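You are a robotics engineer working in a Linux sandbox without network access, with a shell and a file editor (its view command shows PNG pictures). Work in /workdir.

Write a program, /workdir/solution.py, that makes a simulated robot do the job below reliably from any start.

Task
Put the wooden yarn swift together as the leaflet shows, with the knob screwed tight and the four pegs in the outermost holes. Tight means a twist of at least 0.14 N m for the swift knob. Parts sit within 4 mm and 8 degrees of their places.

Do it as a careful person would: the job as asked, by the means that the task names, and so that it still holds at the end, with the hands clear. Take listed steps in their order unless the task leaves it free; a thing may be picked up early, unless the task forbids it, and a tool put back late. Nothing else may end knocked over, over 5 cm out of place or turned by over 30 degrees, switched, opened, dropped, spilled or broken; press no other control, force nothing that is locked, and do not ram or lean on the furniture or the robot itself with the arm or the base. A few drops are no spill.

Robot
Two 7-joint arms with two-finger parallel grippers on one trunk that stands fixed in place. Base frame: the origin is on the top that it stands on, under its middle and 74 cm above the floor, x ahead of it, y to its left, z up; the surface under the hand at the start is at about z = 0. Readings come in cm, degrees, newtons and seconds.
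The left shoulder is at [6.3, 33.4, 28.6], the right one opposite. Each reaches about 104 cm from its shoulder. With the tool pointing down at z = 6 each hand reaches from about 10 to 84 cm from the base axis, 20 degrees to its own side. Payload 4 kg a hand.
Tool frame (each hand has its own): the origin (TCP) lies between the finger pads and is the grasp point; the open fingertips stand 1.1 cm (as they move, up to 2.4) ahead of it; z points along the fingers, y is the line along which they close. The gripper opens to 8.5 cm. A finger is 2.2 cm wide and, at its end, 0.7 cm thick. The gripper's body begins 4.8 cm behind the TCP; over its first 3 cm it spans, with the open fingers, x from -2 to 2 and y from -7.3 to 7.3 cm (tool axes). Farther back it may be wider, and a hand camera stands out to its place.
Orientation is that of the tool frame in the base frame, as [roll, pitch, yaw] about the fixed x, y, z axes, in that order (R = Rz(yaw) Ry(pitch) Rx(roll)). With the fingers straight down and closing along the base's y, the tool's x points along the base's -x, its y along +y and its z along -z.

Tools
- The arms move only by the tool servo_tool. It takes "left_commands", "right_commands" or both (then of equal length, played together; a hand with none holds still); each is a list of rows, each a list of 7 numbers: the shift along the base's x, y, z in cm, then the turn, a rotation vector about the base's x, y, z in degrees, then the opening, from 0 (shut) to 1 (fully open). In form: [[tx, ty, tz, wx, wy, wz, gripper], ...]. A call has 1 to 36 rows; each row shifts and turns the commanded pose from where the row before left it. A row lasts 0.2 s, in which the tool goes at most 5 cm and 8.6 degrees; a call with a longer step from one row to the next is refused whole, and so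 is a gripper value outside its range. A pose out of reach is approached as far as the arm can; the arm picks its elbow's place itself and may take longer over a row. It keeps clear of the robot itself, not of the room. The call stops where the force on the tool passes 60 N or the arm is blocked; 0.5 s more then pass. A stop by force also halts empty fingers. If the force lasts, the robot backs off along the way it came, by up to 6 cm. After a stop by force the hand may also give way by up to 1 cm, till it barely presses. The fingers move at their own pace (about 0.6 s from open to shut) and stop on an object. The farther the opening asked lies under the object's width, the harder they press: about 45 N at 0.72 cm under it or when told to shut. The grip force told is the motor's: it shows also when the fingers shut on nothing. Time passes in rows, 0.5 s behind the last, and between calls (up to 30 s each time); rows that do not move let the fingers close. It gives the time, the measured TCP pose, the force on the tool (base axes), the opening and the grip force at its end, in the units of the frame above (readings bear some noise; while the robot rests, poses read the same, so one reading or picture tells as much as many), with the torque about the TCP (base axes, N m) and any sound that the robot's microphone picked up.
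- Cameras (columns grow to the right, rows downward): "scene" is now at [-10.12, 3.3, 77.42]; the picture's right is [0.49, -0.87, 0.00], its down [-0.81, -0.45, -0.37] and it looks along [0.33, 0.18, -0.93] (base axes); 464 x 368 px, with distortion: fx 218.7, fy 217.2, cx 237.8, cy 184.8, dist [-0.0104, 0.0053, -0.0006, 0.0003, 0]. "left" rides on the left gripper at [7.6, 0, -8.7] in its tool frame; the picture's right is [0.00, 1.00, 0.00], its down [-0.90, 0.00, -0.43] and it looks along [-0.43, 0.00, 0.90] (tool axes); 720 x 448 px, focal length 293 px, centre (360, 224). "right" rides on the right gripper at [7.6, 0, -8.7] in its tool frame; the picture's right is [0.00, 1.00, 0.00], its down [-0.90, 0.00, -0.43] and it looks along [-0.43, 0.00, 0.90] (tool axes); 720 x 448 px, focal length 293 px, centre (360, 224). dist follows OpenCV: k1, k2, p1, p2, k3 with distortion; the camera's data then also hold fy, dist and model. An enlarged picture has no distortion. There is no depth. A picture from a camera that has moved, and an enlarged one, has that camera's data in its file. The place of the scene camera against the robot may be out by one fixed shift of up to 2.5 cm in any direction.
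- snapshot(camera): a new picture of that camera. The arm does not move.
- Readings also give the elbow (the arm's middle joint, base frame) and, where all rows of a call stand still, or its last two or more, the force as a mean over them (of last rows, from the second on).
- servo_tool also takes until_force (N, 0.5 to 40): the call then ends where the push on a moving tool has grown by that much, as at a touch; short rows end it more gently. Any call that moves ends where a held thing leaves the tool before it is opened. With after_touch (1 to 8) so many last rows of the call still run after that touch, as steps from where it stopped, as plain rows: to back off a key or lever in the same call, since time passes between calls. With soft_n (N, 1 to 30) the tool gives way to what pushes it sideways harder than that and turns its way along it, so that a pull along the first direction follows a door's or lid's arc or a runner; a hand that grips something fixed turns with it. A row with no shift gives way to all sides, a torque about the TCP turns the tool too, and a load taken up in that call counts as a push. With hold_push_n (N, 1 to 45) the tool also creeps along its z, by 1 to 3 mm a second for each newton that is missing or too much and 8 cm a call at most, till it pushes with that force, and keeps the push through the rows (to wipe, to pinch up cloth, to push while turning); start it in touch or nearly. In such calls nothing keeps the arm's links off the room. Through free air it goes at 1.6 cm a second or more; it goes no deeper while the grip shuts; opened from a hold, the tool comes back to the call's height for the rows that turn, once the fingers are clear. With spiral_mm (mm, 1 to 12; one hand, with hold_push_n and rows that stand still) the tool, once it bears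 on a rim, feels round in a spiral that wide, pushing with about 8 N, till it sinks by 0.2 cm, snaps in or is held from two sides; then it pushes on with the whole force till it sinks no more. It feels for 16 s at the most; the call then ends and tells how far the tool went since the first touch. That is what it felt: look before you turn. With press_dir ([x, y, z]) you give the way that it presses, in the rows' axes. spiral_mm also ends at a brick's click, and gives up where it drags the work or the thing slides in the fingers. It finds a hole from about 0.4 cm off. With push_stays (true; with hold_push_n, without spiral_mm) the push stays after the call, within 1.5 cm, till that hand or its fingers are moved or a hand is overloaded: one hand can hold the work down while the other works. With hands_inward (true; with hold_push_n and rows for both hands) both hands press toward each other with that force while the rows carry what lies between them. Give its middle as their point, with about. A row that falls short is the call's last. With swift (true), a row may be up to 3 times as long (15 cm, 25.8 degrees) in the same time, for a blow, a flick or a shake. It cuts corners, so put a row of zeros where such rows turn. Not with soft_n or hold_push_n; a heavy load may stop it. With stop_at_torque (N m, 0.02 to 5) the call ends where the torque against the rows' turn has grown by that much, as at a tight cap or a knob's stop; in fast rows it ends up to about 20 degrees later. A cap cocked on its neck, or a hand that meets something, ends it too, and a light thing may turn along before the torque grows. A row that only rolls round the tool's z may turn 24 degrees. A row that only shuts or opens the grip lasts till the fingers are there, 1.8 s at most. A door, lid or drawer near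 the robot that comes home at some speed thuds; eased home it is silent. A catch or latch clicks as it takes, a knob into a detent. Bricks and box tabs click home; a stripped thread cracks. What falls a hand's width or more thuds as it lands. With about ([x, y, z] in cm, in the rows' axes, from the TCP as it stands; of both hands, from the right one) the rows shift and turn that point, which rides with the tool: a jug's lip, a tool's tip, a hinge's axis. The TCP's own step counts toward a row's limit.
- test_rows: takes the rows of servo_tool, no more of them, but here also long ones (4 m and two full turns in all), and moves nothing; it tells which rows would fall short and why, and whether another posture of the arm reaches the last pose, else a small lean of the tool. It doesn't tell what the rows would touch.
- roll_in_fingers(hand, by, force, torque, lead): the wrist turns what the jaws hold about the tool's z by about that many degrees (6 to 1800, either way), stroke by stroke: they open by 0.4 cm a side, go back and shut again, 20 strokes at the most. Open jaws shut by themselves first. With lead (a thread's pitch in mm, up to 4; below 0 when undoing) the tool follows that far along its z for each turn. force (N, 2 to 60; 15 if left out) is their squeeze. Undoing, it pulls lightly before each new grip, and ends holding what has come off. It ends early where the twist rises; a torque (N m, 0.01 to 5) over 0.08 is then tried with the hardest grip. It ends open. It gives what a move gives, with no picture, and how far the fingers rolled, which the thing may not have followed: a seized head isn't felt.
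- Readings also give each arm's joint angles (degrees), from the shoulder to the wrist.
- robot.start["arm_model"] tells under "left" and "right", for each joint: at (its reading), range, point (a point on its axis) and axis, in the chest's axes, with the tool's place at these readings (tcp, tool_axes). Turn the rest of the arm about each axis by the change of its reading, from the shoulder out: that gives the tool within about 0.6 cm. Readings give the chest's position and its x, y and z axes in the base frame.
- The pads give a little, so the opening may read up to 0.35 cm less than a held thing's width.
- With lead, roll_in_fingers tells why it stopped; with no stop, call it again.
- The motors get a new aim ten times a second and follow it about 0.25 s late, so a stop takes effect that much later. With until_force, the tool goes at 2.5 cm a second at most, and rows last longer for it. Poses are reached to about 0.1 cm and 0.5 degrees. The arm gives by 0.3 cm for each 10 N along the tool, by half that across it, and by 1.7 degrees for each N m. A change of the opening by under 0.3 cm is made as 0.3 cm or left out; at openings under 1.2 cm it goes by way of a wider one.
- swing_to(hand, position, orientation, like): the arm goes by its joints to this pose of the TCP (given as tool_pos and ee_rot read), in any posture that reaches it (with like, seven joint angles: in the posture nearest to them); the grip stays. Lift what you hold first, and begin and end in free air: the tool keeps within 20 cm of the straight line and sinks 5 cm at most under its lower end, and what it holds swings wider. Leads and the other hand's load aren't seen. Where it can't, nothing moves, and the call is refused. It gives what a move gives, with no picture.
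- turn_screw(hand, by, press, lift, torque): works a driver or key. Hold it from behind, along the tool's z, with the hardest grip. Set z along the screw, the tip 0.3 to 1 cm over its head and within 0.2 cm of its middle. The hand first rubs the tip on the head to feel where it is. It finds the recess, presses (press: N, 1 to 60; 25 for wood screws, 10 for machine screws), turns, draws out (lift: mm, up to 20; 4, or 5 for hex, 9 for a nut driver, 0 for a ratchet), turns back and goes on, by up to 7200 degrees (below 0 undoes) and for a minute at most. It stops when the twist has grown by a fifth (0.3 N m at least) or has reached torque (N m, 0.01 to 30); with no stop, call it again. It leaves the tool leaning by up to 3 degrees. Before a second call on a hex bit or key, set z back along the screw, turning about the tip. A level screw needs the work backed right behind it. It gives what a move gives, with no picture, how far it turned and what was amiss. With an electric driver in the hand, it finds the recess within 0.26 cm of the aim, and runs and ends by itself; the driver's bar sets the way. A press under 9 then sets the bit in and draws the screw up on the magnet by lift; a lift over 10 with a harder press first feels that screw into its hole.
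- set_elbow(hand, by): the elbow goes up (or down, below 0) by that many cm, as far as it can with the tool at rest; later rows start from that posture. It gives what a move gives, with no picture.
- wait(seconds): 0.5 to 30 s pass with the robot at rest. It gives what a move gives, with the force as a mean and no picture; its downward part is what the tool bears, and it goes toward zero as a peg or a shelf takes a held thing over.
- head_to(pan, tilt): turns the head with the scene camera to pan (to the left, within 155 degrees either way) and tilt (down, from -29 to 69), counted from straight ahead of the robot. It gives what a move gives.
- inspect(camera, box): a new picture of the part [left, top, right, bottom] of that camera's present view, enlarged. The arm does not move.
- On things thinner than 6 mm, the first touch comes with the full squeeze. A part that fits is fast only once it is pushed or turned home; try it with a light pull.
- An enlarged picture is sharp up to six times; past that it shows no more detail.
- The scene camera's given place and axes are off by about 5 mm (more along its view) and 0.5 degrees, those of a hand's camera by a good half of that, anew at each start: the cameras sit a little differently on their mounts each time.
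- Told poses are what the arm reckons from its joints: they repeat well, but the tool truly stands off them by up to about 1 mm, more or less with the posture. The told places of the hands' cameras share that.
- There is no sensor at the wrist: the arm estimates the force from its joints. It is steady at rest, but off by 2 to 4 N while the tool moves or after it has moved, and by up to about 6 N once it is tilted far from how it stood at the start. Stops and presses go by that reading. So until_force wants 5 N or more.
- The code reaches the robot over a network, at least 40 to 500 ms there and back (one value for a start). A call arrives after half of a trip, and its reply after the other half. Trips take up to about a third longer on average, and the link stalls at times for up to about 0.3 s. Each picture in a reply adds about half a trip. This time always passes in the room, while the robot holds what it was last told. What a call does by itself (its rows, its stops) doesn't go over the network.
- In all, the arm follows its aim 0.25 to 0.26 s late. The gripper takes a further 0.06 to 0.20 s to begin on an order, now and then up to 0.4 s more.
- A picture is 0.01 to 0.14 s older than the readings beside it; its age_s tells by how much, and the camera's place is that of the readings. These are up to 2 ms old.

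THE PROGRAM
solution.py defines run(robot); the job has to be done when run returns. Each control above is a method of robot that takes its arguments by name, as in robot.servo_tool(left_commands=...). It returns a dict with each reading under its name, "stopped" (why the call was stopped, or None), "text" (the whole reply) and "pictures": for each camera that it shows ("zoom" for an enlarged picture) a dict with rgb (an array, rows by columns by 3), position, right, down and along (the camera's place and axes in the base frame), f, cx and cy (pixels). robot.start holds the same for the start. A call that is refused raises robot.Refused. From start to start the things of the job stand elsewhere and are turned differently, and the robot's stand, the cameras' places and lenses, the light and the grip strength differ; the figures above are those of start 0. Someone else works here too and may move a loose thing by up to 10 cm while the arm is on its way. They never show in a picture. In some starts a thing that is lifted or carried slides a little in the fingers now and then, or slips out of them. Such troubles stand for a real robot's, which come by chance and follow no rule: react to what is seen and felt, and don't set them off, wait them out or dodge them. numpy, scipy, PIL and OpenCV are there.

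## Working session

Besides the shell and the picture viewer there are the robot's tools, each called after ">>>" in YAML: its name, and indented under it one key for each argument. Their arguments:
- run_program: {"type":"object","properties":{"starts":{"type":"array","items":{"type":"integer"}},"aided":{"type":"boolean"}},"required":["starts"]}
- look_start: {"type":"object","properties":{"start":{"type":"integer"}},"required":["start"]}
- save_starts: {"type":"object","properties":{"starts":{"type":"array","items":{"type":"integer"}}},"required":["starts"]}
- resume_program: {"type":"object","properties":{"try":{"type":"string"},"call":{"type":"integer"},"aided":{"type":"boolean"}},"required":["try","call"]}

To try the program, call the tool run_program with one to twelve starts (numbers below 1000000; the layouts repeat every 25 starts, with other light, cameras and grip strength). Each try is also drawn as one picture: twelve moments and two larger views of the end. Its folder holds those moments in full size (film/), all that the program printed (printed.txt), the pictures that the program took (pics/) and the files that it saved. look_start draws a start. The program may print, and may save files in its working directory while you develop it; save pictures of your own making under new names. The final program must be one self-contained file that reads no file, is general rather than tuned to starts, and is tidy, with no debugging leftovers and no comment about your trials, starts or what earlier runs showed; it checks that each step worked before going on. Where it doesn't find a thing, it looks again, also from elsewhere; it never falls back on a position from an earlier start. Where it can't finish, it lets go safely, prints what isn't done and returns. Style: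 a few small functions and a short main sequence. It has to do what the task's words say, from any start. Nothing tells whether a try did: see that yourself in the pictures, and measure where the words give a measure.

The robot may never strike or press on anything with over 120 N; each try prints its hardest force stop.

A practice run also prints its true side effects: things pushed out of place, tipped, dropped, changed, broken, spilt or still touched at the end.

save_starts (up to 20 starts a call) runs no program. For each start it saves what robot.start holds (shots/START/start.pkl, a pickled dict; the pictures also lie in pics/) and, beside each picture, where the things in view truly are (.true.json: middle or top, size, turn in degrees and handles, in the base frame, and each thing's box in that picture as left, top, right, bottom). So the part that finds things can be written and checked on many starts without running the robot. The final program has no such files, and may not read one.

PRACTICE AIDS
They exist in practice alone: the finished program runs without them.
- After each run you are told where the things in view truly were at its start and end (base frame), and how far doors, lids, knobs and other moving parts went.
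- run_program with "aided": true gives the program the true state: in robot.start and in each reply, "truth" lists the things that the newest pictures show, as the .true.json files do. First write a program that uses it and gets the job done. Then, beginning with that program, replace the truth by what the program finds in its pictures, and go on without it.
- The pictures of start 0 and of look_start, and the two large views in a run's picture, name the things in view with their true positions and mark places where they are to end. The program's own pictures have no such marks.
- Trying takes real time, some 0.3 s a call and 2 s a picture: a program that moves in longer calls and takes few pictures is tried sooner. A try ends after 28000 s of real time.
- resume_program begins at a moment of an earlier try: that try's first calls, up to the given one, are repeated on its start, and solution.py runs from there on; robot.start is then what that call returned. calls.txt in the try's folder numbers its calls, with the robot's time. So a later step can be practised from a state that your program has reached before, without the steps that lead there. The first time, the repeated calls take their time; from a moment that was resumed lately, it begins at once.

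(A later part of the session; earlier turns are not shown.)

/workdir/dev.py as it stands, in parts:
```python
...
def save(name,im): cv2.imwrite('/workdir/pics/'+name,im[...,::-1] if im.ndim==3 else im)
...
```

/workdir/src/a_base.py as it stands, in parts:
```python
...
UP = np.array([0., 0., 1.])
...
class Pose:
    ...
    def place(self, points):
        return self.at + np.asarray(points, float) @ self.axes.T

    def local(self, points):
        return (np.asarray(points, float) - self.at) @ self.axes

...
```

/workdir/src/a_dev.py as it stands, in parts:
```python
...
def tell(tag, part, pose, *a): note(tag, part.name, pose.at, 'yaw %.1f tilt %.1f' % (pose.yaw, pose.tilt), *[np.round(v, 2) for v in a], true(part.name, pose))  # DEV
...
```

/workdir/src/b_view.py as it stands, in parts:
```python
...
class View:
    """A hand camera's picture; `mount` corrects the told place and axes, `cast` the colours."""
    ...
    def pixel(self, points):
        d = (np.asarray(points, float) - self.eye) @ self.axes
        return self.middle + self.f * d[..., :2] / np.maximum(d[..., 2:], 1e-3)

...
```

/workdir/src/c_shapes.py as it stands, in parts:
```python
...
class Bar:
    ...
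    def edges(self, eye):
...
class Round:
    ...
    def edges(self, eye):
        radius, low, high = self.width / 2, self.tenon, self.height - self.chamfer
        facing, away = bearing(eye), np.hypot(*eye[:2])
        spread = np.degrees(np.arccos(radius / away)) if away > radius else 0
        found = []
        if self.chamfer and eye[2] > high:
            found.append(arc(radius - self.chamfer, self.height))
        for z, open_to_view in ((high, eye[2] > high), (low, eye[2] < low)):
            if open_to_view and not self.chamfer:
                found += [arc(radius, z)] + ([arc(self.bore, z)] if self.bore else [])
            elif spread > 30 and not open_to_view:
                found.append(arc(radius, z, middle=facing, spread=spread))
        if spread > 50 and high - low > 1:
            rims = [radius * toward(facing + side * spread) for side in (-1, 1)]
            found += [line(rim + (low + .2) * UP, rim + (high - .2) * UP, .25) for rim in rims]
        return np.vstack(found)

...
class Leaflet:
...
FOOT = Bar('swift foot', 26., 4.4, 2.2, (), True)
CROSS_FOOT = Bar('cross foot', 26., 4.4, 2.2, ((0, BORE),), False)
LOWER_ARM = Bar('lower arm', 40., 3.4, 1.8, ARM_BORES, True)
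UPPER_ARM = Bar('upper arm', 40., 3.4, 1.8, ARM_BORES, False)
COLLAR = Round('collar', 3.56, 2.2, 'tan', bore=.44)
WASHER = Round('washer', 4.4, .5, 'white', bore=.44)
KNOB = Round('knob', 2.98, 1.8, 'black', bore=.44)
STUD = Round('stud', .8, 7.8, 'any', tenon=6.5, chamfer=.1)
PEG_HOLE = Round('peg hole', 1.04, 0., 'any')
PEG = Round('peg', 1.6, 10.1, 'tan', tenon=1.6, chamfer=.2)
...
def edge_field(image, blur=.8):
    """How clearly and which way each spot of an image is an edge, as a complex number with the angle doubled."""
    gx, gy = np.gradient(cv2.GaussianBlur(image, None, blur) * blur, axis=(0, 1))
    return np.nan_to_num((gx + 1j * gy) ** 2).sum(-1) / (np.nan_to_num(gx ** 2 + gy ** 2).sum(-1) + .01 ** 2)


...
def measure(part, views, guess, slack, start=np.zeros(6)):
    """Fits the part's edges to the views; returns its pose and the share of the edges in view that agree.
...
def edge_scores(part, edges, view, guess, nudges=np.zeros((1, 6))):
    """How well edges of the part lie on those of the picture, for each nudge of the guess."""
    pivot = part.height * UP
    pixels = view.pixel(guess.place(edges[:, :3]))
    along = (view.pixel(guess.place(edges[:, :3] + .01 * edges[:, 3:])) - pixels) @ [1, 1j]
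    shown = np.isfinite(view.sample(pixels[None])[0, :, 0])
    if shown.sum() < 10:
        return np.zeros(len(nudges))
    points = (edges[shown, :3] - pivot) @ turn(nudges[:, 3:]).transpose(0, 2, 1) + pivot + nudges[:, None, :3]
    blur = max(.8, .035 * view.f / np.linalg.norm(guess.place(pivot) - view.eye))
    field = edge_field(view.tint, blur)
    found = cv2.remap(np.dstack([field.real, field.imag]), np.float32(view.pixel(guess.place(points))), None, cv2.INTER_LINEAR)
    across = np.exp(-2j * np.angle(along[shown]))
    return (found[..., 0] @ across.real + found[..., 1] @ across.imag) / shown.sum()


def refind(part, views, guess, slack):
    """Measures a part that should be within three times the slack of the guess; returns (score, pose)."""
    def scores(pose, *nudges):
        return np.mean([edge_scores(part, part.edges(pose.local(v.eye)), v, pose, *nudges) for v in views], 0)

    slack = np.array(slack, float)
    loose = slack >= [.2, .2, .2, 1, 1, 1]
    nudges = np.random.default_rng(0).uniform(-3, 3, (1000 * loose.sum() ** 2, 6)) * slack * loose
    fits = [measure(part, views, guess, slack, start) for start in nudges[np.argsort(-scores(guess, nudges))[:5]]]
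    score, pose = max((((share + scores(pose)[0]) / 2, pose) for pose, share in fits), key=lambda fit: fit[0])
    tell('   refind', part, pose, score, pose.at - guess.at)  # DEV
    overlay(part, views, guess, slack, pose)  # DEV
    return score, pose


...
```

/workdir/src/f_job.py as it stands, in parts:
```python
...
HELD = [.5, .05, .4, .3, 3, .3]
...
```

View /workdir/pics/m.jpg

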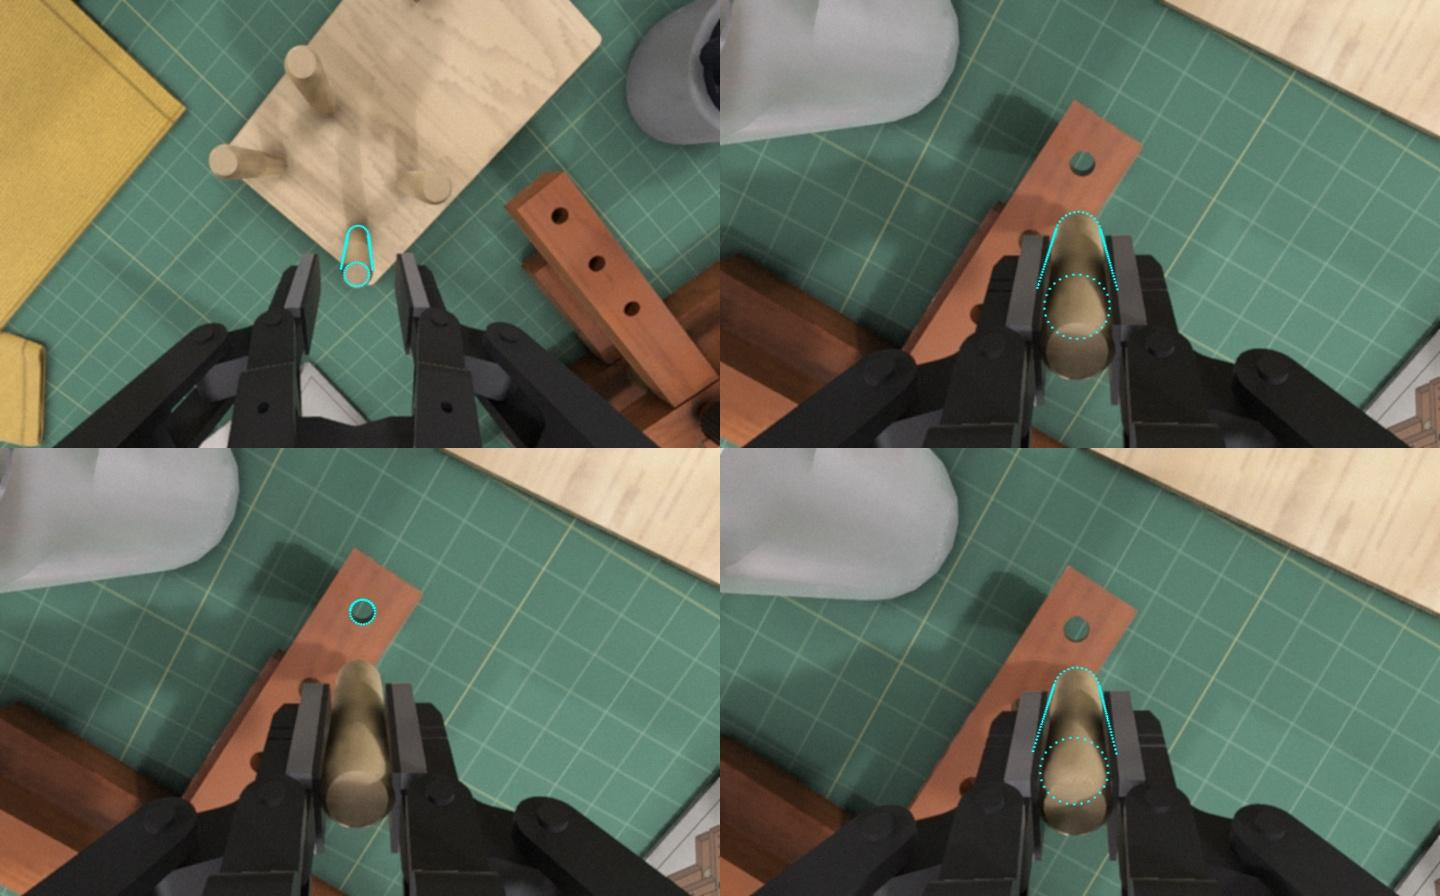

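```bash
cd /workdir; cat >> dev.py <<'E'
PARTS={p.name:p for p in (FOOT,CROSS_FOOT,LOWER_ARM,UPPER_ARM,COLLAR,WASHER,KNOB,STUD,PEG_HOLE,PEG)}
def ov(run,n):
    name,vs,gat,gax,slack,pat,pax,truth=pickle.load(open(f'/workdir/runs/{run}/ov{n:03d}.pkl','rb'))
    views=[View({**p,'rgb':cv2.imdecode(p['rgb'],1)},m,c) for p,m,c in vs]
    return PARTS.get(name,name),views,Pose(gat,gax),slack,Pose(pat,pax),truth
def dots(view,items,k=2,box=None):
    im=cv2.resize(np.ascontiguousarray(view.picture['rgb']),None,fx=k,fy=k,interpolation=cv2.INTER_CUBIC)
    for part,pose,col in items:
        e=part.edges(pose.local(view.eye))
        for p in view.pixel(pose.place(e[:,:3])):
            if abs(p).max()<3000: cv2.circle(im,tuple(np.int32(np.rint(((p+.5)*k-.5)*16)).tolist()),14,col,-1,cv2.LINE_AA,4)
    return im if box is None else im[box[1]*k:box[3]*k,box[0]*k:box[2]*k]
E
cat > t1.py <<'E'
from dev import *
ims=[]
for run,n in (('026_start4',56),('026_start1',65)):
  for nn in range(n-8,n+12):
    part,views,guess,slack,pose,truth=ov(run,nn)
    if part is PEG and guess.at[2]>6 and pose.tilt>5: break
  print(run,nn,views[0].picture['rgb'].shape,views[0].f)
  v=views[0]
  c=v.pixel(guess.place(6*UP)).astype(int); box=[c[0]-80,c[1]-110,c[0]+80,min(c[1]+130,448)]
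  a=dots(v,[],4,box); b=dots(v,[(PEG,guess,(0,255,255))],4,box)
  ims+= [a,b]
  print(guess.at, guess.tilt, measure(PEG,views,guess,np.array(HELD))[1], edge_scores(PEG,PEG.edges(guess.local(v.eye)),v,guess))
h=min(i.shape[0] for i in ims)
save('m.jpg',cv2.resize(np.hstack([i[:h] for i in ims]),None,fx=.7,fy=.7,interpolation=cv2.INTER_AREA))
E
python3 t1.py
```

```text
026_start4 56 (448, 720, 3) 497.0
[19.27 31.45  8.11] 0.12720113724927298 0.7619047619047619 [0.54]
026_start1 65 (448, 720, 3) 496.7
[19.23 31.95  8.2 ] 0.021379311683140327 0.8857142857142857 [0.65]
```

View /workdir/pics/m.jpg

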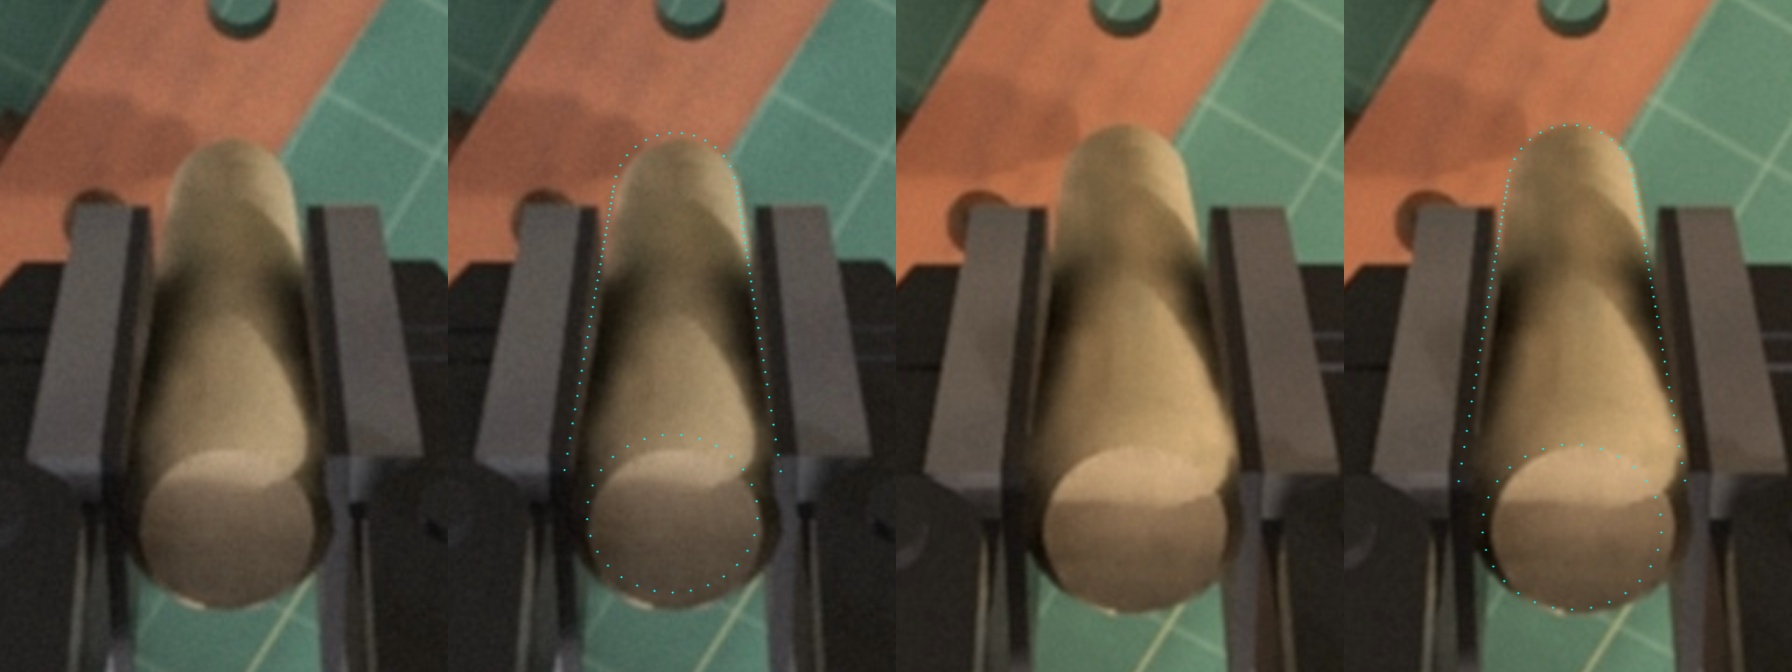

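```bash
cd /workdir; cp -r src src_old2; python3 - <<'E'
import re
p='src/c_shapes.py'; s=open(p).read()
s=s.replace("rim + (high - .2) * UP, .25) for rim in rims]","rim + (high - .2) * UP, max(.25, (high - low) / 10)) for rim in rims]")
open(p,'w').write(s)
E
cat > t1.py <<'E'
from dev import *
import glob,os
for run in ['026_start1','026_start4','026_start5','022_start12','023_start12']:
  for f in sorted(glob.glob(f'runs/{run}/ov*.pkl')):
    n=int(f[-7:-4]); part,views,guess,slack,pose,truth=ov(run,n)
    if part is PEG and guess.at[2]>6 and len(views)==1:
        ts=[t for t in truth if 'peg' in t['name'] and 'centre' in t]
        s,p=refind(PEG,views,guess,HELD); c=p.place(5.05*UP)
        t=min(ts,key=lambda t:np.linalg.norm(c-t['centre'])) if ts else None
        print(run,n,'%.2f'%s,'centre',c,'tilt %.1f'%p.tilt,'| true',t and (t['centre'],t['tilt']),'| err',t and c-t['centre'], 'd',p.at-guess.at)
E
python3 t1.py
```

```text
   refind peg [19.3  31.89  8.71] yaw -60.0 tilt 6.4 0.7 [ 0.06 -0.05  0.52] 
026_start1 65 0.70 centre [19.   32.37 13.73] tilt 6.4 | true ([19.3, 31.9, 13.3], 0) | err [-0.3   0.47  0.43] d [ 0.06 -0.05  0.52]
   refind peg [19.12 32.07  7.79] yaw -59.9 tilt 6.3 0.83 [-0.08  0.13 -0.4 ] 
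026_start1 67 0.83 centre [19.42 31.6  12.81] tilt 6.3 | true ([19.5, 31.5, 12.7], 6) | err [-0.08  0.1   0.11] d [-0.08  0.13 -0.4 ]
   refind peg [19.15 32.06  7.47] yaw -59.7 tilt 2.3 0.77 [-0.01  0.12 -0.63] 
026_start1 69 0.77 centre [19.23 31.88 12.51] tilt 2.3 | true ([18.7, 32.8, 12.7], 15) | err [ 0.53 -0.92 -0.19] d [-0.01  0.12 -0.63]
   refind peg [19.18 32.39  7.89] yaw -60.0 tilt 1.4 0.76 [-0.04  0.12 -0.31] 
026_start1 71 0.76 centre [19.24 32.28 12.94] tilt 1.4 | true ([18.7, 33.1, 13.2], 13) | err [ 0.54 -0.82 -0.26] d [-0.04  0.12 -0.31]
   refind peg [19.23 31.99  8.38] yaw -59.9 tilt 0.1 0.84 [-0.03  0.02  0.13] 
026_start1 77 0.84 centre [19.24 31.99 13.43] tilt 0.1 | true ([19.3, 31.9, 13.3], 0) | err [-0.06  0.09  0.13] d [-0.03  0.02  0.13]
   refind peg [18.77 31.97  7.6 ] yaw -59.9 tilt 7.0 0.83 [-0.08  0.13 -0.58] 
026_start1 79 0.83 centre [19.1  31.46 12.61] tilt 7.0 | true ([19.2, 31.4, 12.5], 7) | err [-0.1   0.06  0.11] d [-0.08  0.13 -0.58]
   refind peg [18.76 31.96  7.36] yaw -59.8 tilt 6.4 0.83 [-0.05  0.1  -0.75] 
026_start1 81 0.83 centre [19.04 31.47 12.38] tilt 6.4 | true ([19.1, 31.4, 12.2], 6) | err [-0.06  0.07  0.18] d [-0.05  0.1  -0.75]
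   refind peg [18.77 31.93  8.21] yaw -60.1 tilt 0.3 0.76 [ 0.01 -0.   -0.08] 
026_start1 83 0.76 centre [18.8  31.92 13.26] tilt 0.3 | true ([19.1, 31.5, 12.1], 7) | err [-0.3   0.42  1.16] d [ 0.01 -0.   -0.08]
   refind peg [18.69 32.01  7.18] yaw -60.1 tilt 5.6 0.87 [ 0.   -0.01 -0.91] 
026_start1 85 0.87 centre [18.97 31.6  12.21] tilt 5.6 | true ([19.0, 31.5, 12.0], 6) | err [-0.03  0.1   0.21] d [ 0.   -0.01 -0.91]
   refind peg [18.57 32.15  7.18] yaw -60.0 tilt 5.8 0.85 [-0.02  0.08 -1.02] 
026_start1 87 0.85 centre [18.84 31.72 12.2 ] tilt 5.8 | true ([18.9, 31.6, 12.0], 6) | err [-0.06  0.12  0.2 ] d [-0.02  0.08 -1.02]
   refind peg [18.51 31.91  8.56] yaw -60.0 tilt 0.8 0.68 [ 0.   -0.01  0.37] 
026_start1 89 0.68 centre [18.47 31.97 13.61] tilt 0.8 | true ([18.8, 31.5, 11.9], 6) | err [-0.33  0.47  1.71] d [ 0.   -0.01  0.37]
   refind peg [18.47 31.97  7.05] yaw -60.0 tilt 4.7 0.85 [ 0.05 -0.03 -1.04] 
026_start1 91 0.85 centre [18.69 31.61 12.09] tilt 4.7 | true ([18.8, 31.5, 11.8], 5) | err [-0.11  0.11  0.29] d [ 0.05 -0.03 -1.04]
   refind peg [19.16 31.98  8.32] yaw -60.0 tilt 0.3 0.86 [-0.07  0.03  0.14] 
026_start1 99 0.86 centre [19.17 32.01 13.37] tilt 0.3 | true ([19.2, 31.9, 13.3], 0) | err [-0.03  0.11  0.07] d [-0.07  0.03  0.14]
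   refind peg [19.34 31.44  8.27] yaw -60.0 tilt 0.3 0.8 [ 0.08 -0.01  0.16] 
026_start4 56 0.80 centre [19.32 31.45 13.32] tilt 0.3 | true ([19.4, 31.4, 13.2], 0) | err [-0.08  0.05  0.12] d [ 0.08 -0.01  0.16]
   refind peg [19.32 31.58  8.22] yaw -60.0 tilt 1.0 0.8 [-0.02  0.05  0.12] 
026_start4 58 0.80 centre [19.35 31.49 13.27] tilt 1.0 | true ([19.7, 31.1, 12.6], 7) | err [-0.35  0.39  0.67] d [-0.02  0.05  0.12]
   refind peg [19.23 31.56  8.06] yaw -60.2 tilt 0.6 0.78 [ 0.03 -0.04 -0.02] 
026_start4 60 0.78 centre [19.21 31.61 13.11] tilt 0.6 | true ([19.6, 31.2, 12.2], 6) | err [-0.39  0.41  0.91] d [ 0.03 -0.04 -0.02]
   refind peg [19.1  31.5   7.81] yaw -60.0 tilt 0.9 0.8 [ 0.   -0.01 -0.3 ] 
026_start4 62 0.80 centre [19.15 31.45 12.86] tilt 0.9 | true ([19.5, 31.1, 11.9], 7) | err [-0.35  0.35  0.96] d [ 0.   -0.01 -0.3 ]
   refind peg [19.21 31.49  8.11] yaw -60.0 tilt 0.1 0.76 [ 0.01 -0.03 -0.04] 
026_start4 64 0.76 centre [19.2  31.5  13.16] tilt 0.1 | true ([19.5, 31.1, 12.1], 6) | err [-0.3   0.4   1.06] d [ 0.01 -0.03 -0.04]
   refind peg [19.09 31.49  8.08] yaw -60.1 tilt 0.3 0.77 [ 0.01 -0.02 -0.08] 
026_start4 66 0.77 centre [19.08 31.46 13.13] tilt 0.3 | true ([19.4, 31.0, 12.1], 6) | err [-0.32  0.46  1.03] d [ 0.01 -0.02 -0.08]
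   refind peg [18.97 31.47  8.1 ] yaw -60.2 tilt 0.2 0.8 [ 0.   -0.   -0.04] 
026_start4 68 0.80 centre [18.99 31.47 13.15] tilt 0.2 | true ([19.3, 31.0, 12.0], 6) | err [-0.31  0.47  1.15] d [ 0.   -0.   -0.04]
   refind peg [18.8  31.74  8.01] yaw -59.8 tilt 2.3 0.68 [-0.18  0.28 -0.15] 
026_start4 70 0.68 centre [18.91 31.57 13.05] tilt 2.3 | true ([18.5, 32.5, 13.2], 14) | err [ 0.41 -0.93 -0.15] d [-0.18  0.28 -0.15]
   refind peg [19.3  31.48  8.41] yaw -59.9 tilt 6.6 0.72 [ 0.09 -0.14  0.31] 
026_start4 77 0.72 centre [19.01 31.99 13.43] tilt 6.6 | true ([19.4, 31.6, 13.1], 0) | err [-0.39  0.39  0.33] d [ 0.09 -0.14  0.31]
   refind peg [18.91 31.49  8.49] yaw -60.0 tilt 0.3 0.8 [-0.03  0.06  0.41] 
026_start4 79 0.80 centre [18.94 31.48 13.54] tilt 0.3 | true ([19.3, 31.1, 12.7], 6) | err [-0.36  0.38  0.84] d [-0.03  0.06  0.41]
   refind peg [18.9  31.5   8.15] yaw -59.9 tilt 0.4 0.79 [ 0.   -0.01  0.05] 
026_start4 81 0.79 centre [18.9  31.53 13.2 ] tilt 0.4 | true ([19.3, 31.1, 12.1], 6) | err [-0.4   0.43  1.1 ] d [ 0.   -0.01  0.05]
   refind peg [18.75 31.56  7.34] yaw -60.0 tilt 6.0 0.82 [-0.05  0.09 -0.8 ] 
026_start4 83 0.82 centre [19.02 31.1  12.36] tilt 6.0 | true ([19.2, 31.0, 12.0], 6) | err [-0.18  0.1   0.36] d [-0.05  0.09 -0.8 ]
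   refind peg [18.72 31.41  8.02] yaw -60.0 tilt 0.0 0.76 [ 0.02 -0.04 -0.03] 
026_start4 85 0.76 centre [18.72 31.41 13.07] tilt 0.0 | true ([19.1, 31.0, 11.9], 6) | err [-0.38  0.41  1.17] d [ 0.02 -0.04 -0.03]
   refind peg [18.67 31.44  7.82] yaw -59.8 tilt 0.6 0.79 [-0.01  0.   -0.28] 
026_start4 87 0.79 centre [18.7  31.39 12.87] tilt 0.6 | true ([19.1, 31.0, 11.8], 7) | err [-0.4   0.39  1.07] d [-0.01  0.   -0.28]
   refind peg [18.82 31.36  8.  ] yaw -60.4 tilt 0.2 0.76 [-0.   -0.01 -0.16] 
026_start4 89 0.76 centre [18.83 31.35 13.05] tilt 0.2 | true ([19.2, 30.9, 12.0], 6) | err [-0.37  0.45  1.05] d [-0.   -0.01 -0.16]
   refind peg [18.72 31.2   7.91] yaw -59.9 tilt 0.6 0.81 [ 0.   -0.03 -0.21] 
026_start4 91 0.81 centre [18.76 31.16 12.96] tilt 0.6 | true ([19.1, 30.8, 11.9], 7) | err [-0.34  0.36  1.06] d [ 0.   -0.03 -0.21]
   refind peg [19.36 31.58  8.48] yaw -59.9 tilt 6.4 0.72 [ 0.07 -0.06  0.32] 
026_start4 98 0.72 centre [19.06 32.05 13.5 ] tilt 6.4 | true ([19.4, 31.6, 13.0], 0) | err [-0.34  0.45  0.5 ] d [ 0.07 -0.06  0.32]
   refind peg [18.53 31.07  8.28] yaw -60.1 tilt 0.4 0.78 [ 0.02 -0.05  0.17] 
026_start4 100 0.78 centre [18.57 31.06 13.33] tilt 0.4 | true ([18.9, 30.7, 12.5], 6) | err [-0.33  0.36  0.83] d [ 0.02 -0.05  0.17]
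   refind peg [18.42 30.96  8.47] yaw -60.1 tilt 1.2 0.8 [ 0.05 -0.09  0.34] 
026_start4 102 0.80 centre [18.36 31.05 13.52] tilt 1.2 | true ([18.7, 30.6, 12.2], 4) | err [-0.34  0.45  1.32] d [ 0.05 -0.09  0.34]
   refind peg [18.22 31.01  7.69] yaw -60.0 tilt 2.0 0.77 [-0.09  0.13 -0.35] 
026_start4 104 0.77 centre [18.34 30.88 12.74] tilt 2.0 | true ([18.0, 31.7, 12.7], 13) | err [ 0.34 -0.82  0.04] d [-0.09  0.13 -0.35]
   refind peg [18.52 30.97  8.06] yaw -60.0 tilt 0.2 0.76 [ 0.03 -0.07 -0.09] 
026_start4 106 0.76 centre [18.51 30.98 13.11] tilt 0.2 | true ([18.2, 31.8, 13.0], 11) | err [ 0.31 -0.82  0.11] d [ 0.03 -0.07 -0.09]
   refind peg [18.73 31.09  7.79] yaw -60.0 tilt 0.7 0.77 [-0.01  0.02 -0.3 ] 
026_start4 108 0.77 centre [18.76 31.03 12.84] tilt 0.7 | true ([18.4, 31.9, 12.8], 12) | err [ 0.36 -0.87  0.04] d [-0.01  0.02 -0.3 ]
   refind peg [19.29 31.63  8.33] yaw -60.0 tilt 0.3 0.82 [0.01 0.04 0.18] 
026_start4 114 0.82 centre [19.29 31.66 13.38] tilt 0.3 | true ([19.4, 31.6, 13.2], 0) | err [-0.11  0.06  0.18] d [0.01 0.04 0.18]
   refind peg [18.49 30.9   8.31] yaw -60.4 tilt 0.6 0.8 [0.02 0.01 0.14] 
026_start4 116 0.80 centre [18.52 30.86 13.36] tilt 0.6 | true ([18.9, 30.4, 12.1], 7) | err [-0.38  0.46  1.26] d [0.02 0.01 0.14]
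   refind peg [17.28 32.87  9.91] yaw -59.7 tilt 7.4 0.71 [-1.05  1.8   1.87] 
026_start4 118 0.71 centre [17.58 32.29 14.92] tilt 7.4 | true ([17.9, 32.0, 12.8], 14) | err [-0.32  0.29  2.12] d [-1.05  1.8   1.87]
   refind peg [17.73 31.38  7.92] yaw -60.1 tilt 2.2 0.67 [-0.14  0.2  -0.24] 
026_start4 120 0.67 centre [17.83 31.22 12.96] tilt 2.2 | true ([17.5, 32.1, 12.9], 14) | err [ 0.33 -0.88  0.06] d [-0.14  0.2  -0.24]
   refind peg [19.14 31.64  8.22] yaw -60.0 tilt 0.2 0.8 [ 0.05 -0.03  0.07] 
026_start5 66 0.80 centre [19.15 31.62 13.27] tilt 0.2 | true ([19.2, 31.5, 13.3], 0) | err [-0.05  0.12 -0.03] d [ 0.05 -0.03  0.07]
   refind peg [19.06 31.72  7.54] yaw -60.4 tilt 7.6 0.79 [-0.08  0.15 -0.59] 
026_start5 68 0.79 centre [19.39 31.14 12.54] tilt 7.6 | true ([19.5, 31.0, 12.4], 8) | err [-0.11  0.14  0.14] d [-0.08  0.15 -0.59]
   refind peg [18.9  31.83  7.47] yaw -59.9 tilt 5.8 0.77 [-0.04  0.09 -0.65] 
026_start5 70 0.77 centre [19.16 31.39 12.49] tilt 5.8 | true ([19.3, 31.3, 12.3], 6) | err [-0.14  0.09  0.19] d [-0.04  0.09 -0.65]
   refind peg [18.62 31.75  8.67] yaw -60.2 tilt 0.8 0.68 [-0.07  0.04  0.55] 
026_start5 72 0.68 centre [18.6  31.82 13.72] tilt 0.8 | true ([19.1, 31.2, 12.1], 7) | err [-0.5   0.62  1.62] d [-0.07  0.04  0.55]
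   refind peg [18.5  31.67  8.59] yaw -59.8 tilt 0.9 0.67 [-0.06  0.02  0.5 ] 
026_start5 74 0.67 centre [18.47 31.74 13.64] tilt 0.9 | true ([18.9, 31.2, 12.1], 6) | err [-0.43  0.54  1.54] d [-0.06  0.02  0.5 ]
   refind peg [18.47 31.96  7.3 ] yaw -60.1 tilt 6.6 0.79 [-0.05  0.1  -0.8 ] 
026_start5 76 0.79 centre [18.77 31.47 12.31] tilt 6.6 | true ([18.9, 31.3, 12.1], 7) | err [-0.13  0.17  0.21] d [-0.05  0.1  -0.8 ]
   refind peg [18.38 31.94  7.48] yaw -59.7 tilt 6.3 0.79 [-0.05  0.1  -0.71] 
026_start5 78 0.79 centre [18.67 31.45 12.5 ] tilt 6.3 | true ([18.8, 31.3, 12.3], 7) | err [-0.13  0.15  0.2 ] d [-0.05  0.1  -0.71]
   refind peg [18.47 32.03  7.24] yaw -59.7 tilt 6.6 0.77 [-0.03  0.1  -0.89] 
026_start5 80 0.77 centre [18.75 31.52 12.26] tilt 6.6 | true ([18.9, 31.4, 12.0], 7) | err [-0.15  0.12  0.26] d [-0.03  0.1  -0.89]
   refind peg [19.13 31.59  8.35] yaw -59.9 tilt 0.5 0.81 [0.   0.06 0.11] 
026_start5 88 0.81 centre [19.14 31.63 13.4 ] tilt 0.5 | true ([19.2, 31.5, 13.4], 0) | err [-0.06  0.13 -0.  ] d [0.   0.06 0.11]
   refind peg [19.37 30.48  8.48] yaw -59.8 tilt 0.7 0.75 [-0.03  0.04  0.37] 
026_start5 90 0.75 centre [19.37 30.54 13.53] tilt 0.7 | true ([19.7, 30.0, 12.2], 6) | err [-0.33  0.54  1.33] d [-0.03  0.04  0.37]
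   refind peg [19.19 30.51  8.4 ] yaw -59.8 tilt 0.7 0.72 [-0.02  0.01  0.32] 
026_start5 92 0.72 centre [19.18 30.57 13.45] tilt 0.7 | true ([19.6, 30.0, 12.1], 6) | err [-0.42  0.57  1.35] d [-0.02  0.01  0.32]
   refind peg [19.16 30.53  8.31] yaw -60.3 tilt 0.8 0.74 [-0.01 -0.01  0.17] 
026_start5 94 0.74 centre [19.16 30.59 13.36] tilt 0.8 | true ([19.5, 30.0, 12.0], 6) | err [-0.34  0.59  1.36] d [-0.01 -0.01  0.17]
   refind peg [19.15 30.51  7.3 ] yaw -60.1 tilt 5.5 0.82 [-0.05  0.04 -0.78] 
026_start5 96 0.82 centre [19.42 30.11 12.33] tilt 5.5 | true ([19.6, 30.0, 12.1], 6) | err [-0.18  0.11  0.23] d [-0.05  0.04 -0.78]
   refind peg [18.07 32.33  9.84] yaw -60.2 tilt 7.9 0.69 [-1.12  1.8   1.76] 
026_start5 98 0.69 centre [18.42 31.73 14.84] tilt 7.9 | true ([18.7, 31.4, 12.9], 15) | err [-0.28  0.33  1.94] d [-1.12  1.8   1.76]
   refind peg [19.13 31.56  8.31] yaw -60.0 tilt 0.3 0.77 [0.03 0.02 0.11] 
026_start5 105 0.77 centre [19.12 31.58 13.36] tilt 0.3 | true ([19.2, 31.5, 13.3], 0) | err [-0.08  0.08  0.06] d [0.03 0.02 0.11]
   refind peg [19.11 30.56  7.66] yaw -60.0 tilt 7.1 0.81 [-0.09  0.15 -0.47] 
026_start5 107 0.81 centre [19.42 30.02 12.67] tilt 7.1 | true ([19.5, 29.9, 12.5], 7) | err [-0.08  0.12  0.17] d [-0.09  0.15 -0.47]
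   refind peg [19.08 30.5   8.08] yaw -60.1 tilt 0.2 0.8 [ 0.01 -0.02 -0.07] 
026_start5 109 0.80 centre [19.08 30.48 13.13] tilt 0.2 | true ([19.4, 30.1, 12.5], 6) | err [-0.32  0.38  0.63] d [ 0.01 -0.02 -0.07]
   refind peg [19.06 30.47  7.97] yaw -60.1 tilt 0.2 0.79 [ 0.02 -0.03 -0.09] 
026_start5 111 0.79 centre [19.06 30.48 13.02] tilt 0.2 | true ([19.4, 30.1, 12.4], 5) | err [-0.34  0.38  0.62] d [ 0.02 -0.03 -0.09]
   refind peg [19.09 30.41  7.82] yaw -60.0 tilt 0.1 0.81 [ 0.02 -0.03 -0.23] 
026_start5 113 0.81 centre [19.1  30.41 12.87] tilt 0.1 | true ([19.4, 30.0, 12.4], 6) | err [-0.3   0.41  0.47] d [ 0.02 -0.03 -0.23]
   refind peg [19.04 30.51  7.97] yaw -60.1 tilt 0.5 0.78 [ 0.01 -0.01 -0.12] 
026_start5 115 0.78 centre [19.08 30.51 13.02] tilt 0.5 | true ([19.4, 30.1, 12.3], 6) | err [-0.32  0.41  0.72] d [ 0.01 -0.01 -0.12]
   refind peg [18.9  30.59  8.1 ] yaw -60.1 tilt 0.5 0.78 [ 0.01 -0.02 -0.  ] 
026_start5 117 0.78 centre [18.93 30.62 13.15] tilt 0.5 | true ([19.2, 30.2, 12.4], 5) | err [-0.27  0.42  0.75] d [ 0.01 -0.02 -0.  ]
   refind peg [18.8  30.61  7.49] yaw -60.1 tilt 5.2 0.83 [-0.04  0.06 -0.61] 
026_start5 119 0.83 centre [19.04 30.22 12.52] tilt 5.2 | true ([19.2, 30.1, 12.4], 5) | err [-0.16  0.12  0.12] d [-0.04  0.06 -0.61]
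   refind peg [19.17 31.76  8.25] yaw -59.8 tilt 0.2 0.78 [0.   0.05 0.1 ] 
026_start5 126 0.78 centre [19.16 31.78 13.3 ] tilt 0.2 | true ([19.3, 31.6, 13.3], 0) | err [-0.14  0.18  0.  ] d [0.   0.05 0.1 ]
   refind peg [18.55 30.65  7.62] yaw -60.0 tilt 6.1 0.84 [-0.07  0.1  -0.44] 
026_start5 128 0.84 centre [18.85 30.21 12.64] tilt 6.1 | true ([19.0, 30.1, 12.5], 6) | err [-0.15  0.11  0.14] d [-0.07  0.1  -0.44]
   refind peg [18.57 30.74  7.28] yaw -59.9 tilt 4.6 0.78 [ 0.02 -0.04 -0.8 ] 
026_start5 130 0.78 centre [18.78 30.4  12.32] tilt 4.6 | true ([18.9, 30.3, 12.2], 5) | err [-0.12  0.1   0.12] d [ 0.02 -0.04 -0.8 ]
   refind peg [18.59 30.64  8.28] yaw -59.8 tilt 0.4 0.77 [ 0.02 -0.01  0.14] 
026_start5 132 0.77 centre [18.57 30.67 13.33] tilt 0.4 | true ([18.9, 30.2, 12.2], 5) | err [-0.33  0.47  1.13] d [ 0.02 -0.01  0.14]
   refind peg [18.61 30.64  8.29] yaw -60.2 tilt 0.2 0.77 [ 0.01 -0.    0.1 ] 
026_start5 134 0.77 centre [18.6  30.65 13.34] tilt 0.2 | true ([18.9, 30.2, 12.1], 6) | err [-0.3   0.45  1.24] d [ 0.01 -0.    0.1 ]
   refind peg [18.69 30.77  7.25] yaw -59.8 tilt 4.6 0.83 [-0.    0.02 -0.85] 
026_start5 136 0.83 centre [18.89 30.41 12.29] tilt 4.6 | true ([19.0, 30.3, 12.0], 5) | err [-0.11  0.11  0.29] d [-0.    0.02 -0.85]
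   refind peg [17.59 32.23  9.76] yaw -59.9 tilt 8.3 0.7 [-0.95  1.61  1.62] 
026_start5 138 0.70 centre [17.96 31.6  14.76] tilt 8.3 | true ([18.1, 31.4, 12.7], 13) | err [-0.14  0.2   2.06] d [-0.95  1.61  1.62]
   refind peg [17.42 -0.74  8.27] yaw 44.9 tilt 0.2 0.88 [-0.12 -0.03  0.06] 
022_start12 0 0.88 centre [17.41 -0.74 13.32] tilt 0.2 | true ([17.4, -0.9, 13.2], 0) | err [0.01 0.16 0.12] d [-0.12 -0.03  0.06]
   refind peg [36.42 16.03  8.34] yaw 45.0 tilt 0.3 0.88 [-0.08 -0.03  0.09] 
022_start12 3 0.88 centre [36.41 16.05 13.39] tilt 0.3 | true ([36.4, 15.9, 13.4], 0) | err [ 0.01  0.15 -0.01] d [-0.08 -0.03  0.09]
   refind peg [20.38 33.16  8.21] yaw -19.7 tilt 0.4 0.86 [-0.09  0.07 -0.02] 
022_start12 6 0.86 centre [20.37 33.2  13.26] tilt 0.4 | true ([20.3, 33.1, 13.2], 0) | err [0.07 0.1  0.06] d [-0.09  0.07 -0.02]
```

```bash
cd /workdir; python3 - <<'E'
p='src/c_shapes.py'; s=open(p).read()
old=s[s.index("    slack = np.array(slack, float)\n    loose"):s.index("    tell('   refind'")]
new='''    slack, dice = np.array(slack, float), np.random.default_rng(0)
    loose = slack >= [.2, .2, .2, 1, 1, 1]
    nudges = dice.normal(0, 1.5, (800 * loose.sum() ** 2, 6)) * slack * loose
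    for spread in .3, .15, .07:
        best = nudges[np.argsort(-scores(guess, nudges))[:150]]
        nudges = np.vstack([best] + [best + dice.normal(0, spread, best.shape) * slack * loose for _ in range(12)])
    fits = [measure(part, views, guess, slack, start) for start in nudges[np.argsort(-scores(guess, nudges))[:200:50]]]
    score, pose = max((((share + scores(pose)[0]) / 2, pose) for pose, share in fits), key=lambda fit: fit[0])
'''
s=s.replace(old,new); open(p,'w').write(s)
E
cat > t1.py <<'E'
from dev import *
import glob,os,time,dev
dev.tell=lambda *a:None
out=[];t0=time.time()
for run in ['026_start1','026_start4','026_start5','022_start12','023_start12']:
  for f in sorted(glob.glob(f'runs/{run}/ov*.pkl')):
    n=int(f[-7:-4]); part,views,guess,slack,pose,truth=ov(run,n)
    if part is PEG and guess.at[2]>6 and len(views)==1:
        ts=[t for t in truth if 'peg' in t['name'] and 'centre' in t]
        s,p=refind(PEG,views,guess,HELD); c=p.place(5.05*UP)
        t=min(ts,key=lambda t:np.linalg.norm(c-t['centre']))
        e=c-t['centre']; out.append((run,n,s,e,p.tilt,t['tilt']))
print(len(out),(time.time()-t0)/len(out))
good=[o for o in out if np.linalg.norm(o[3])<.5]
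print('good',len(good),np.mean([o[3] for o in good],0),np.std([o[3] for o in good],0),'score',np.percentile([o[2] for o in good],[0,10,50]))
for o in out:
    if np.linalg.norm(o[3])>=.5: print(o[0],o[1],'%.2f'%o[2],o[3],'%.1f'%o[4],o[5])
E
python3 t1.py
```

```text
71 0.7541778456996864
good 28 [-0.09  0.1   0.17] [0.06 0.04 0.1 ] score [0.77 0.78 0.83]
026_start1 65 0.71 [-0.29  0.49  0.45] 6.5 0
026_start1 69 0.77 [ 0.53 -0.92 -0.19] 2.3 15
026_start1 71 0.74 [ 0.54 -0.82 -0.26] 1.4 13
026_start1 83 0.76 [-0.3   0.42  1.16] 0.3 7
026_start1 85 0.72 [-0.34  0.53  1.62] 1.0 6
026_start1 87 0.71 [-0.4   0.56  1.78] 1.0 6
026_start1 89 0.67 [-0.36  0.52  1.94] 1.5 6
026_start4 58 0.79 [-0.34  0.38  0.64] 1.1 7
026_start4 60 0.78 [-0.36  0.38  0.8 ] 0.2 6
026_start4 62 0.81 [-0.35  0.34  0.95] 0.9 7
026_start4 64 0.76 [-0.29  0.39  1.  ] 0.0 6
026_start4 66 0.79 [-0.32  0.47  1.06] 0.2 6
026_start4 68 0.79 [-0.31  0.46  1.09] 0.2 6
026_start4 70 0.67 [ 0.41 -0.92 -0.13] 2.2 14
026_start4 79 0.81 [-0.37  0.39  0.85] 0.3 6
026_start4 81 0.79 [-0.4   0.43  1.09] 0.3 6
026_start4 83 0.78 [-0.39  0.45  1.02] 0.1 6
026_start4 85 0.76 [-0.38  0.41  1.17] 0.1 6
026_start4 87 0.80 [-0.4   0.39  1.06] 0.7 7
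026_start4 89 0.77 [-0.37  0.45  1.05] 0.1 6
026_start4 91 0.79 [-0.35  0.37  1.12] 0.5 7
026_start4 98 0.72 [-0.34  0.46  0.51] 6.4 0
026_start4 100 0.78 [-0.33  0.36  0.84] 0.4 6
026_start4 102 0.80 [-0.34  0.45  1.32] 1.2 4
026_start4 104 0.76 [ 0.34 -0.82  0.03] 2.0 13
026_start4 116 0.81 [-0.38  0.46  1.3 ] 0.5 7
026_start4 118 0.70 [-0.33  0.28  2.06] 7.5 14
026_start4 120 0.68 [ 0.34 -0.88  0.08] 2.1 14
026_start5 68 0.77 [-0.29  0.43  0.57] 2.2 8
026_start5 76 0.67 [-0.48  0.62  1.52] 0.4 7
026_start5 88 0.74 [-0.39  0.65  1.04] 6.7 0
026_start5 90 0.75 [-0.33  0.54  1.31] 0.7 6
026_start5 92 0.71 [-0.4   0.56  1.37] 0.5 6
026_start5 94 0.74 [-0.34  0.59  1.36] 0.8 6
026_start5 96 0.75 [-0.42  0.5   1.33] 0.5 6
026_start5 98 0.68 [-0.28  0.32  1.97] 7.8 15
026_start5 109 0.79 [-0.32  0.38  0.64] 0.1 6
026_start5 111 0.78 [-0.34  0.38  0.61] 0.1 5
026_start5 113 0.77 [-0.31  0.41  0.51] 0.1 6
026_start5 115 0.79 [-0.32  0.41  0.74] 0.5 6
026_start5 117 0.77 [-0.26  0.42  0.74] 0.5 5
026_start5 130 0.79 [-0.36  0.48  1.13] 1.2 5
026_start5 138 0.71 [-0.14  0.2   2.05] 8.3 13
```

```bash
cd /workdir; cat > t2.py <<'E'
from dev import *
import dev
dev.tell=lambda *a:None
ims=[]
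for run,n in (('026_start1',65),('026_start4',98)):
    part,views,guess,slack,pose,truth=ov(run,n); v=views[0]
    right=measure(PEG,views,guess,np.array(HELD)); s,wrong=refind(PEG,views,guess,HELD)
    for tag,p in (('right',right[0]),('wrong',wrong)):
        e=PEG.edges(p.local(v.eye)); ring=e[:,2]>10; sh=np.abs(e[:,2]-1.6)<.01; side=~ring&~sh
        print(tag,p.at,p.tilt,[(m.sum(),edge_scores(PEG,e[m],v,p)) for m in (ring,sh,side)],measure(PEG,views,p,np.array(HELD))[1])
    c=v.pixel(guess.place(6*UP)).astype(int); box=[c[0]-80,c[1]-110,c[0]+80,c[1]+110]
    f=edge_field(v.tint,2.)
    hsv=np.uint8(np.dstack([(np.angle(f)/np.pi*90+90),255+0*f.real,np.abs(f)*255]))
    ims+=[dots(v,[(PEG,right[0],(0,255,255)),(PEG,wrong,(255,0,0))],3,box),cv2.resize(cv2.cvtColor(hsv,cv2.COLOR_HSV2RGB)[box[1]:box[3],box[0]:box[2]],None,fx=3,fy=3)]
h=min(i.shape[0] for i in ims)
save('m.jpg',cv2.resize(np.hstack([i[:h] for i in ims]),None,fx=.8,fy=.8,interpolation=cv2.INTER_AREA))
E
python3 t2.py
```

```text
right [19.24 31.98  8.36] 0.3190910860063901 [(np.int64(29), array([0.78])), (np.int64(14), array([0.81])), (np.int64(18), array([0.6]))] 0.9016393442622951
wrong [19.31 31.89  8.74] 6.515981441325946 [(np.int64(29), array([0.4])), (np.int64(13), array([0.79])), (np.int64(18), array([0.86]))] 0.6779661016949152
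right [19.31 31.68  8.12] 0.06068856102603125 [(np.int64(29), array([0.75])), (np.int64(14), array([0.78])), (np.int64(18), array([0.74]))] 0.8032786885245902
wrong [19.36 31.58  8.5 ] 6.392704514781165 [(np.int64(29), array([0.58])), (np.int64(13), array([0.76])), (np.int64(18), array([0.82]))] 0.7288135593220338
```

View /workdir/pics/m.jpg

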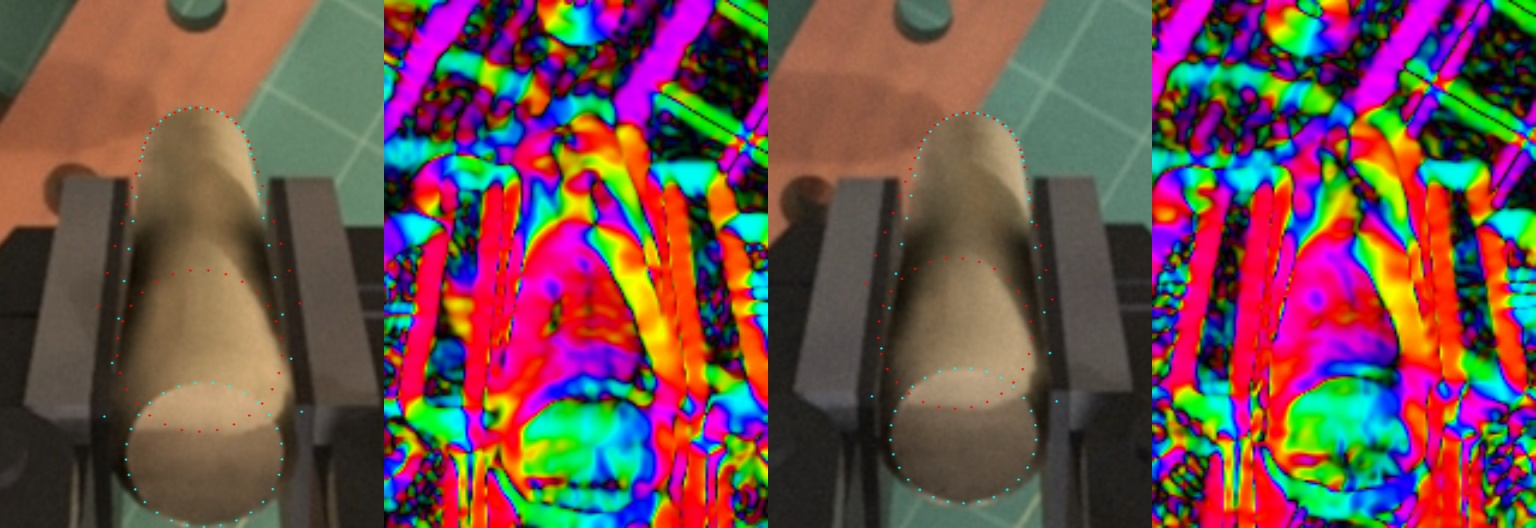

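```bash
cd /workdir; python3 - <<'E'
p='src/c_shapes.py'; s=open(p).read()
old=s[s.index("    slack, dice = np.array(slack"):s.index("    tell('   refind'")]
new='''    slack = np.array(slack, float)
    loose = slack >= [.2, .2, .2, 1, 1, 1]
    nudges = np.random.default_rng(0).normal(0, 1.5, (1500 * loose.sum() ** 2, 6)) * slack * loose
    nudges, starts = nudges[np.argsort(-scores(guess, nudges))], [np.zeros(6)]
    while len(nudges) and len(starts) < 6:
        starts.append(nudges[0])
        nudges = nudges[np.linalg.norm((nudges - nudges[0]) / slack, axis=1) > .7]
    fits = [measure(part, views, guess, slack, start) for start in starts]
    score, pose = max((((share + scores(pose)[0]) / 2, pose) for pose, share in fits), key=lambda fit: fit[0])
'''
s=s.replace(old,new)
s=s.replace("    field = edge_field(view.tint, blur)\n","    field = edge_field(view.tint - cv2.GaussianBlur(view.tint, None, 2 * blur), blur)\n")
open(p,'w').write(s)
E
python3 t1.py | head -40
```

```text
71 0.6664134180042106
good 41 [-0.09  0.1   0.18] [0.05 0.04 0.11] score [0.76 0.78 0.82]
026_start1 69 0.75 [ 0.52 -0.92 -0.19] 2.3 15
026_start4 58 0.77 [-0.31  0.32  1.3 ] 3.4 7
026_start4 60 0.76 [-0.36  0.38  0.8 ] 0.2 6
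026_start4 62 0.77 [-0.34  0.33  0.83] 1.0 7
026_start4 64 0.75 [-0.2   0.21  1.08] 3.5 6
026_start4 68 0.78 [-0.22  0.34  1.36] 3.1 6
026_start4 79 0.77 [-0.31  0.33  1.42] 2.5 6
026_start4 81 0.80 [-0.3   0.36  1.51] 2.4 6
026_start4 83 0.78 [-0.33  0.37  1.5 ] 2.7 6
026_start4 85 0.75 [-0.3   0.27  1.36] 3.1 6
026_start4 87 0.77 [-0.32  0.33  1.54] 3.0 7
026_start4 91 0.77 [-0.27  0.27  1.43] 3.2 7
026_start4 100 0.74 [-0.26  0.23  1.07] 3.2 6
026_start4 102 0.75 [-0.16  0.13  0.5 ] 3.6 4
026_start4 116 0.77 [-0.25  0.24  0.96] 4.5 7
026_start5 70 0.76 [-0.26  0.26  0.92] 3.7 6
026_start5 72 0.77 [-0.28  0.37  1.25] 3.6 7
026_start5 78 0.76 [-0.17  0.21  0.45] 5.6 7
026_start5 90 0.74 [-0.27  0.43  1.46] 1.8 6
026_start5 92 0.74 [-0.3   0.38  1.16] 2.7 6
026_start5 94 0.72 [-0.28  0.45  1.38] 2.1 6
026_start5 96 0.74 [-0.34  0.36  1.3 ] 2.4 6
026_start5 98 0.77 [-0.15  0.19  1.27] 11.5 15
026_start5 109 0.75 [-0.3   0.33  1.23] 2.4 6
026_start5 111 0.77 [-0.33  0.32  1.18] 2.2 5
026_start5 115 0.76 [-0.27  0.32  1.13] 2.9 6
026_start5 117 0.75 [-0.22  0.33  1.09] 2.5 5
026_start5 130 0.74 [-0.21  0.23  0.71] 2.9 5
026_start5 134 0.77 [-0.23  0.34  1.33] 2.1 6
026_start5 138 0.72 [-0.14  0.19  2.  ] 8.4 13
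```

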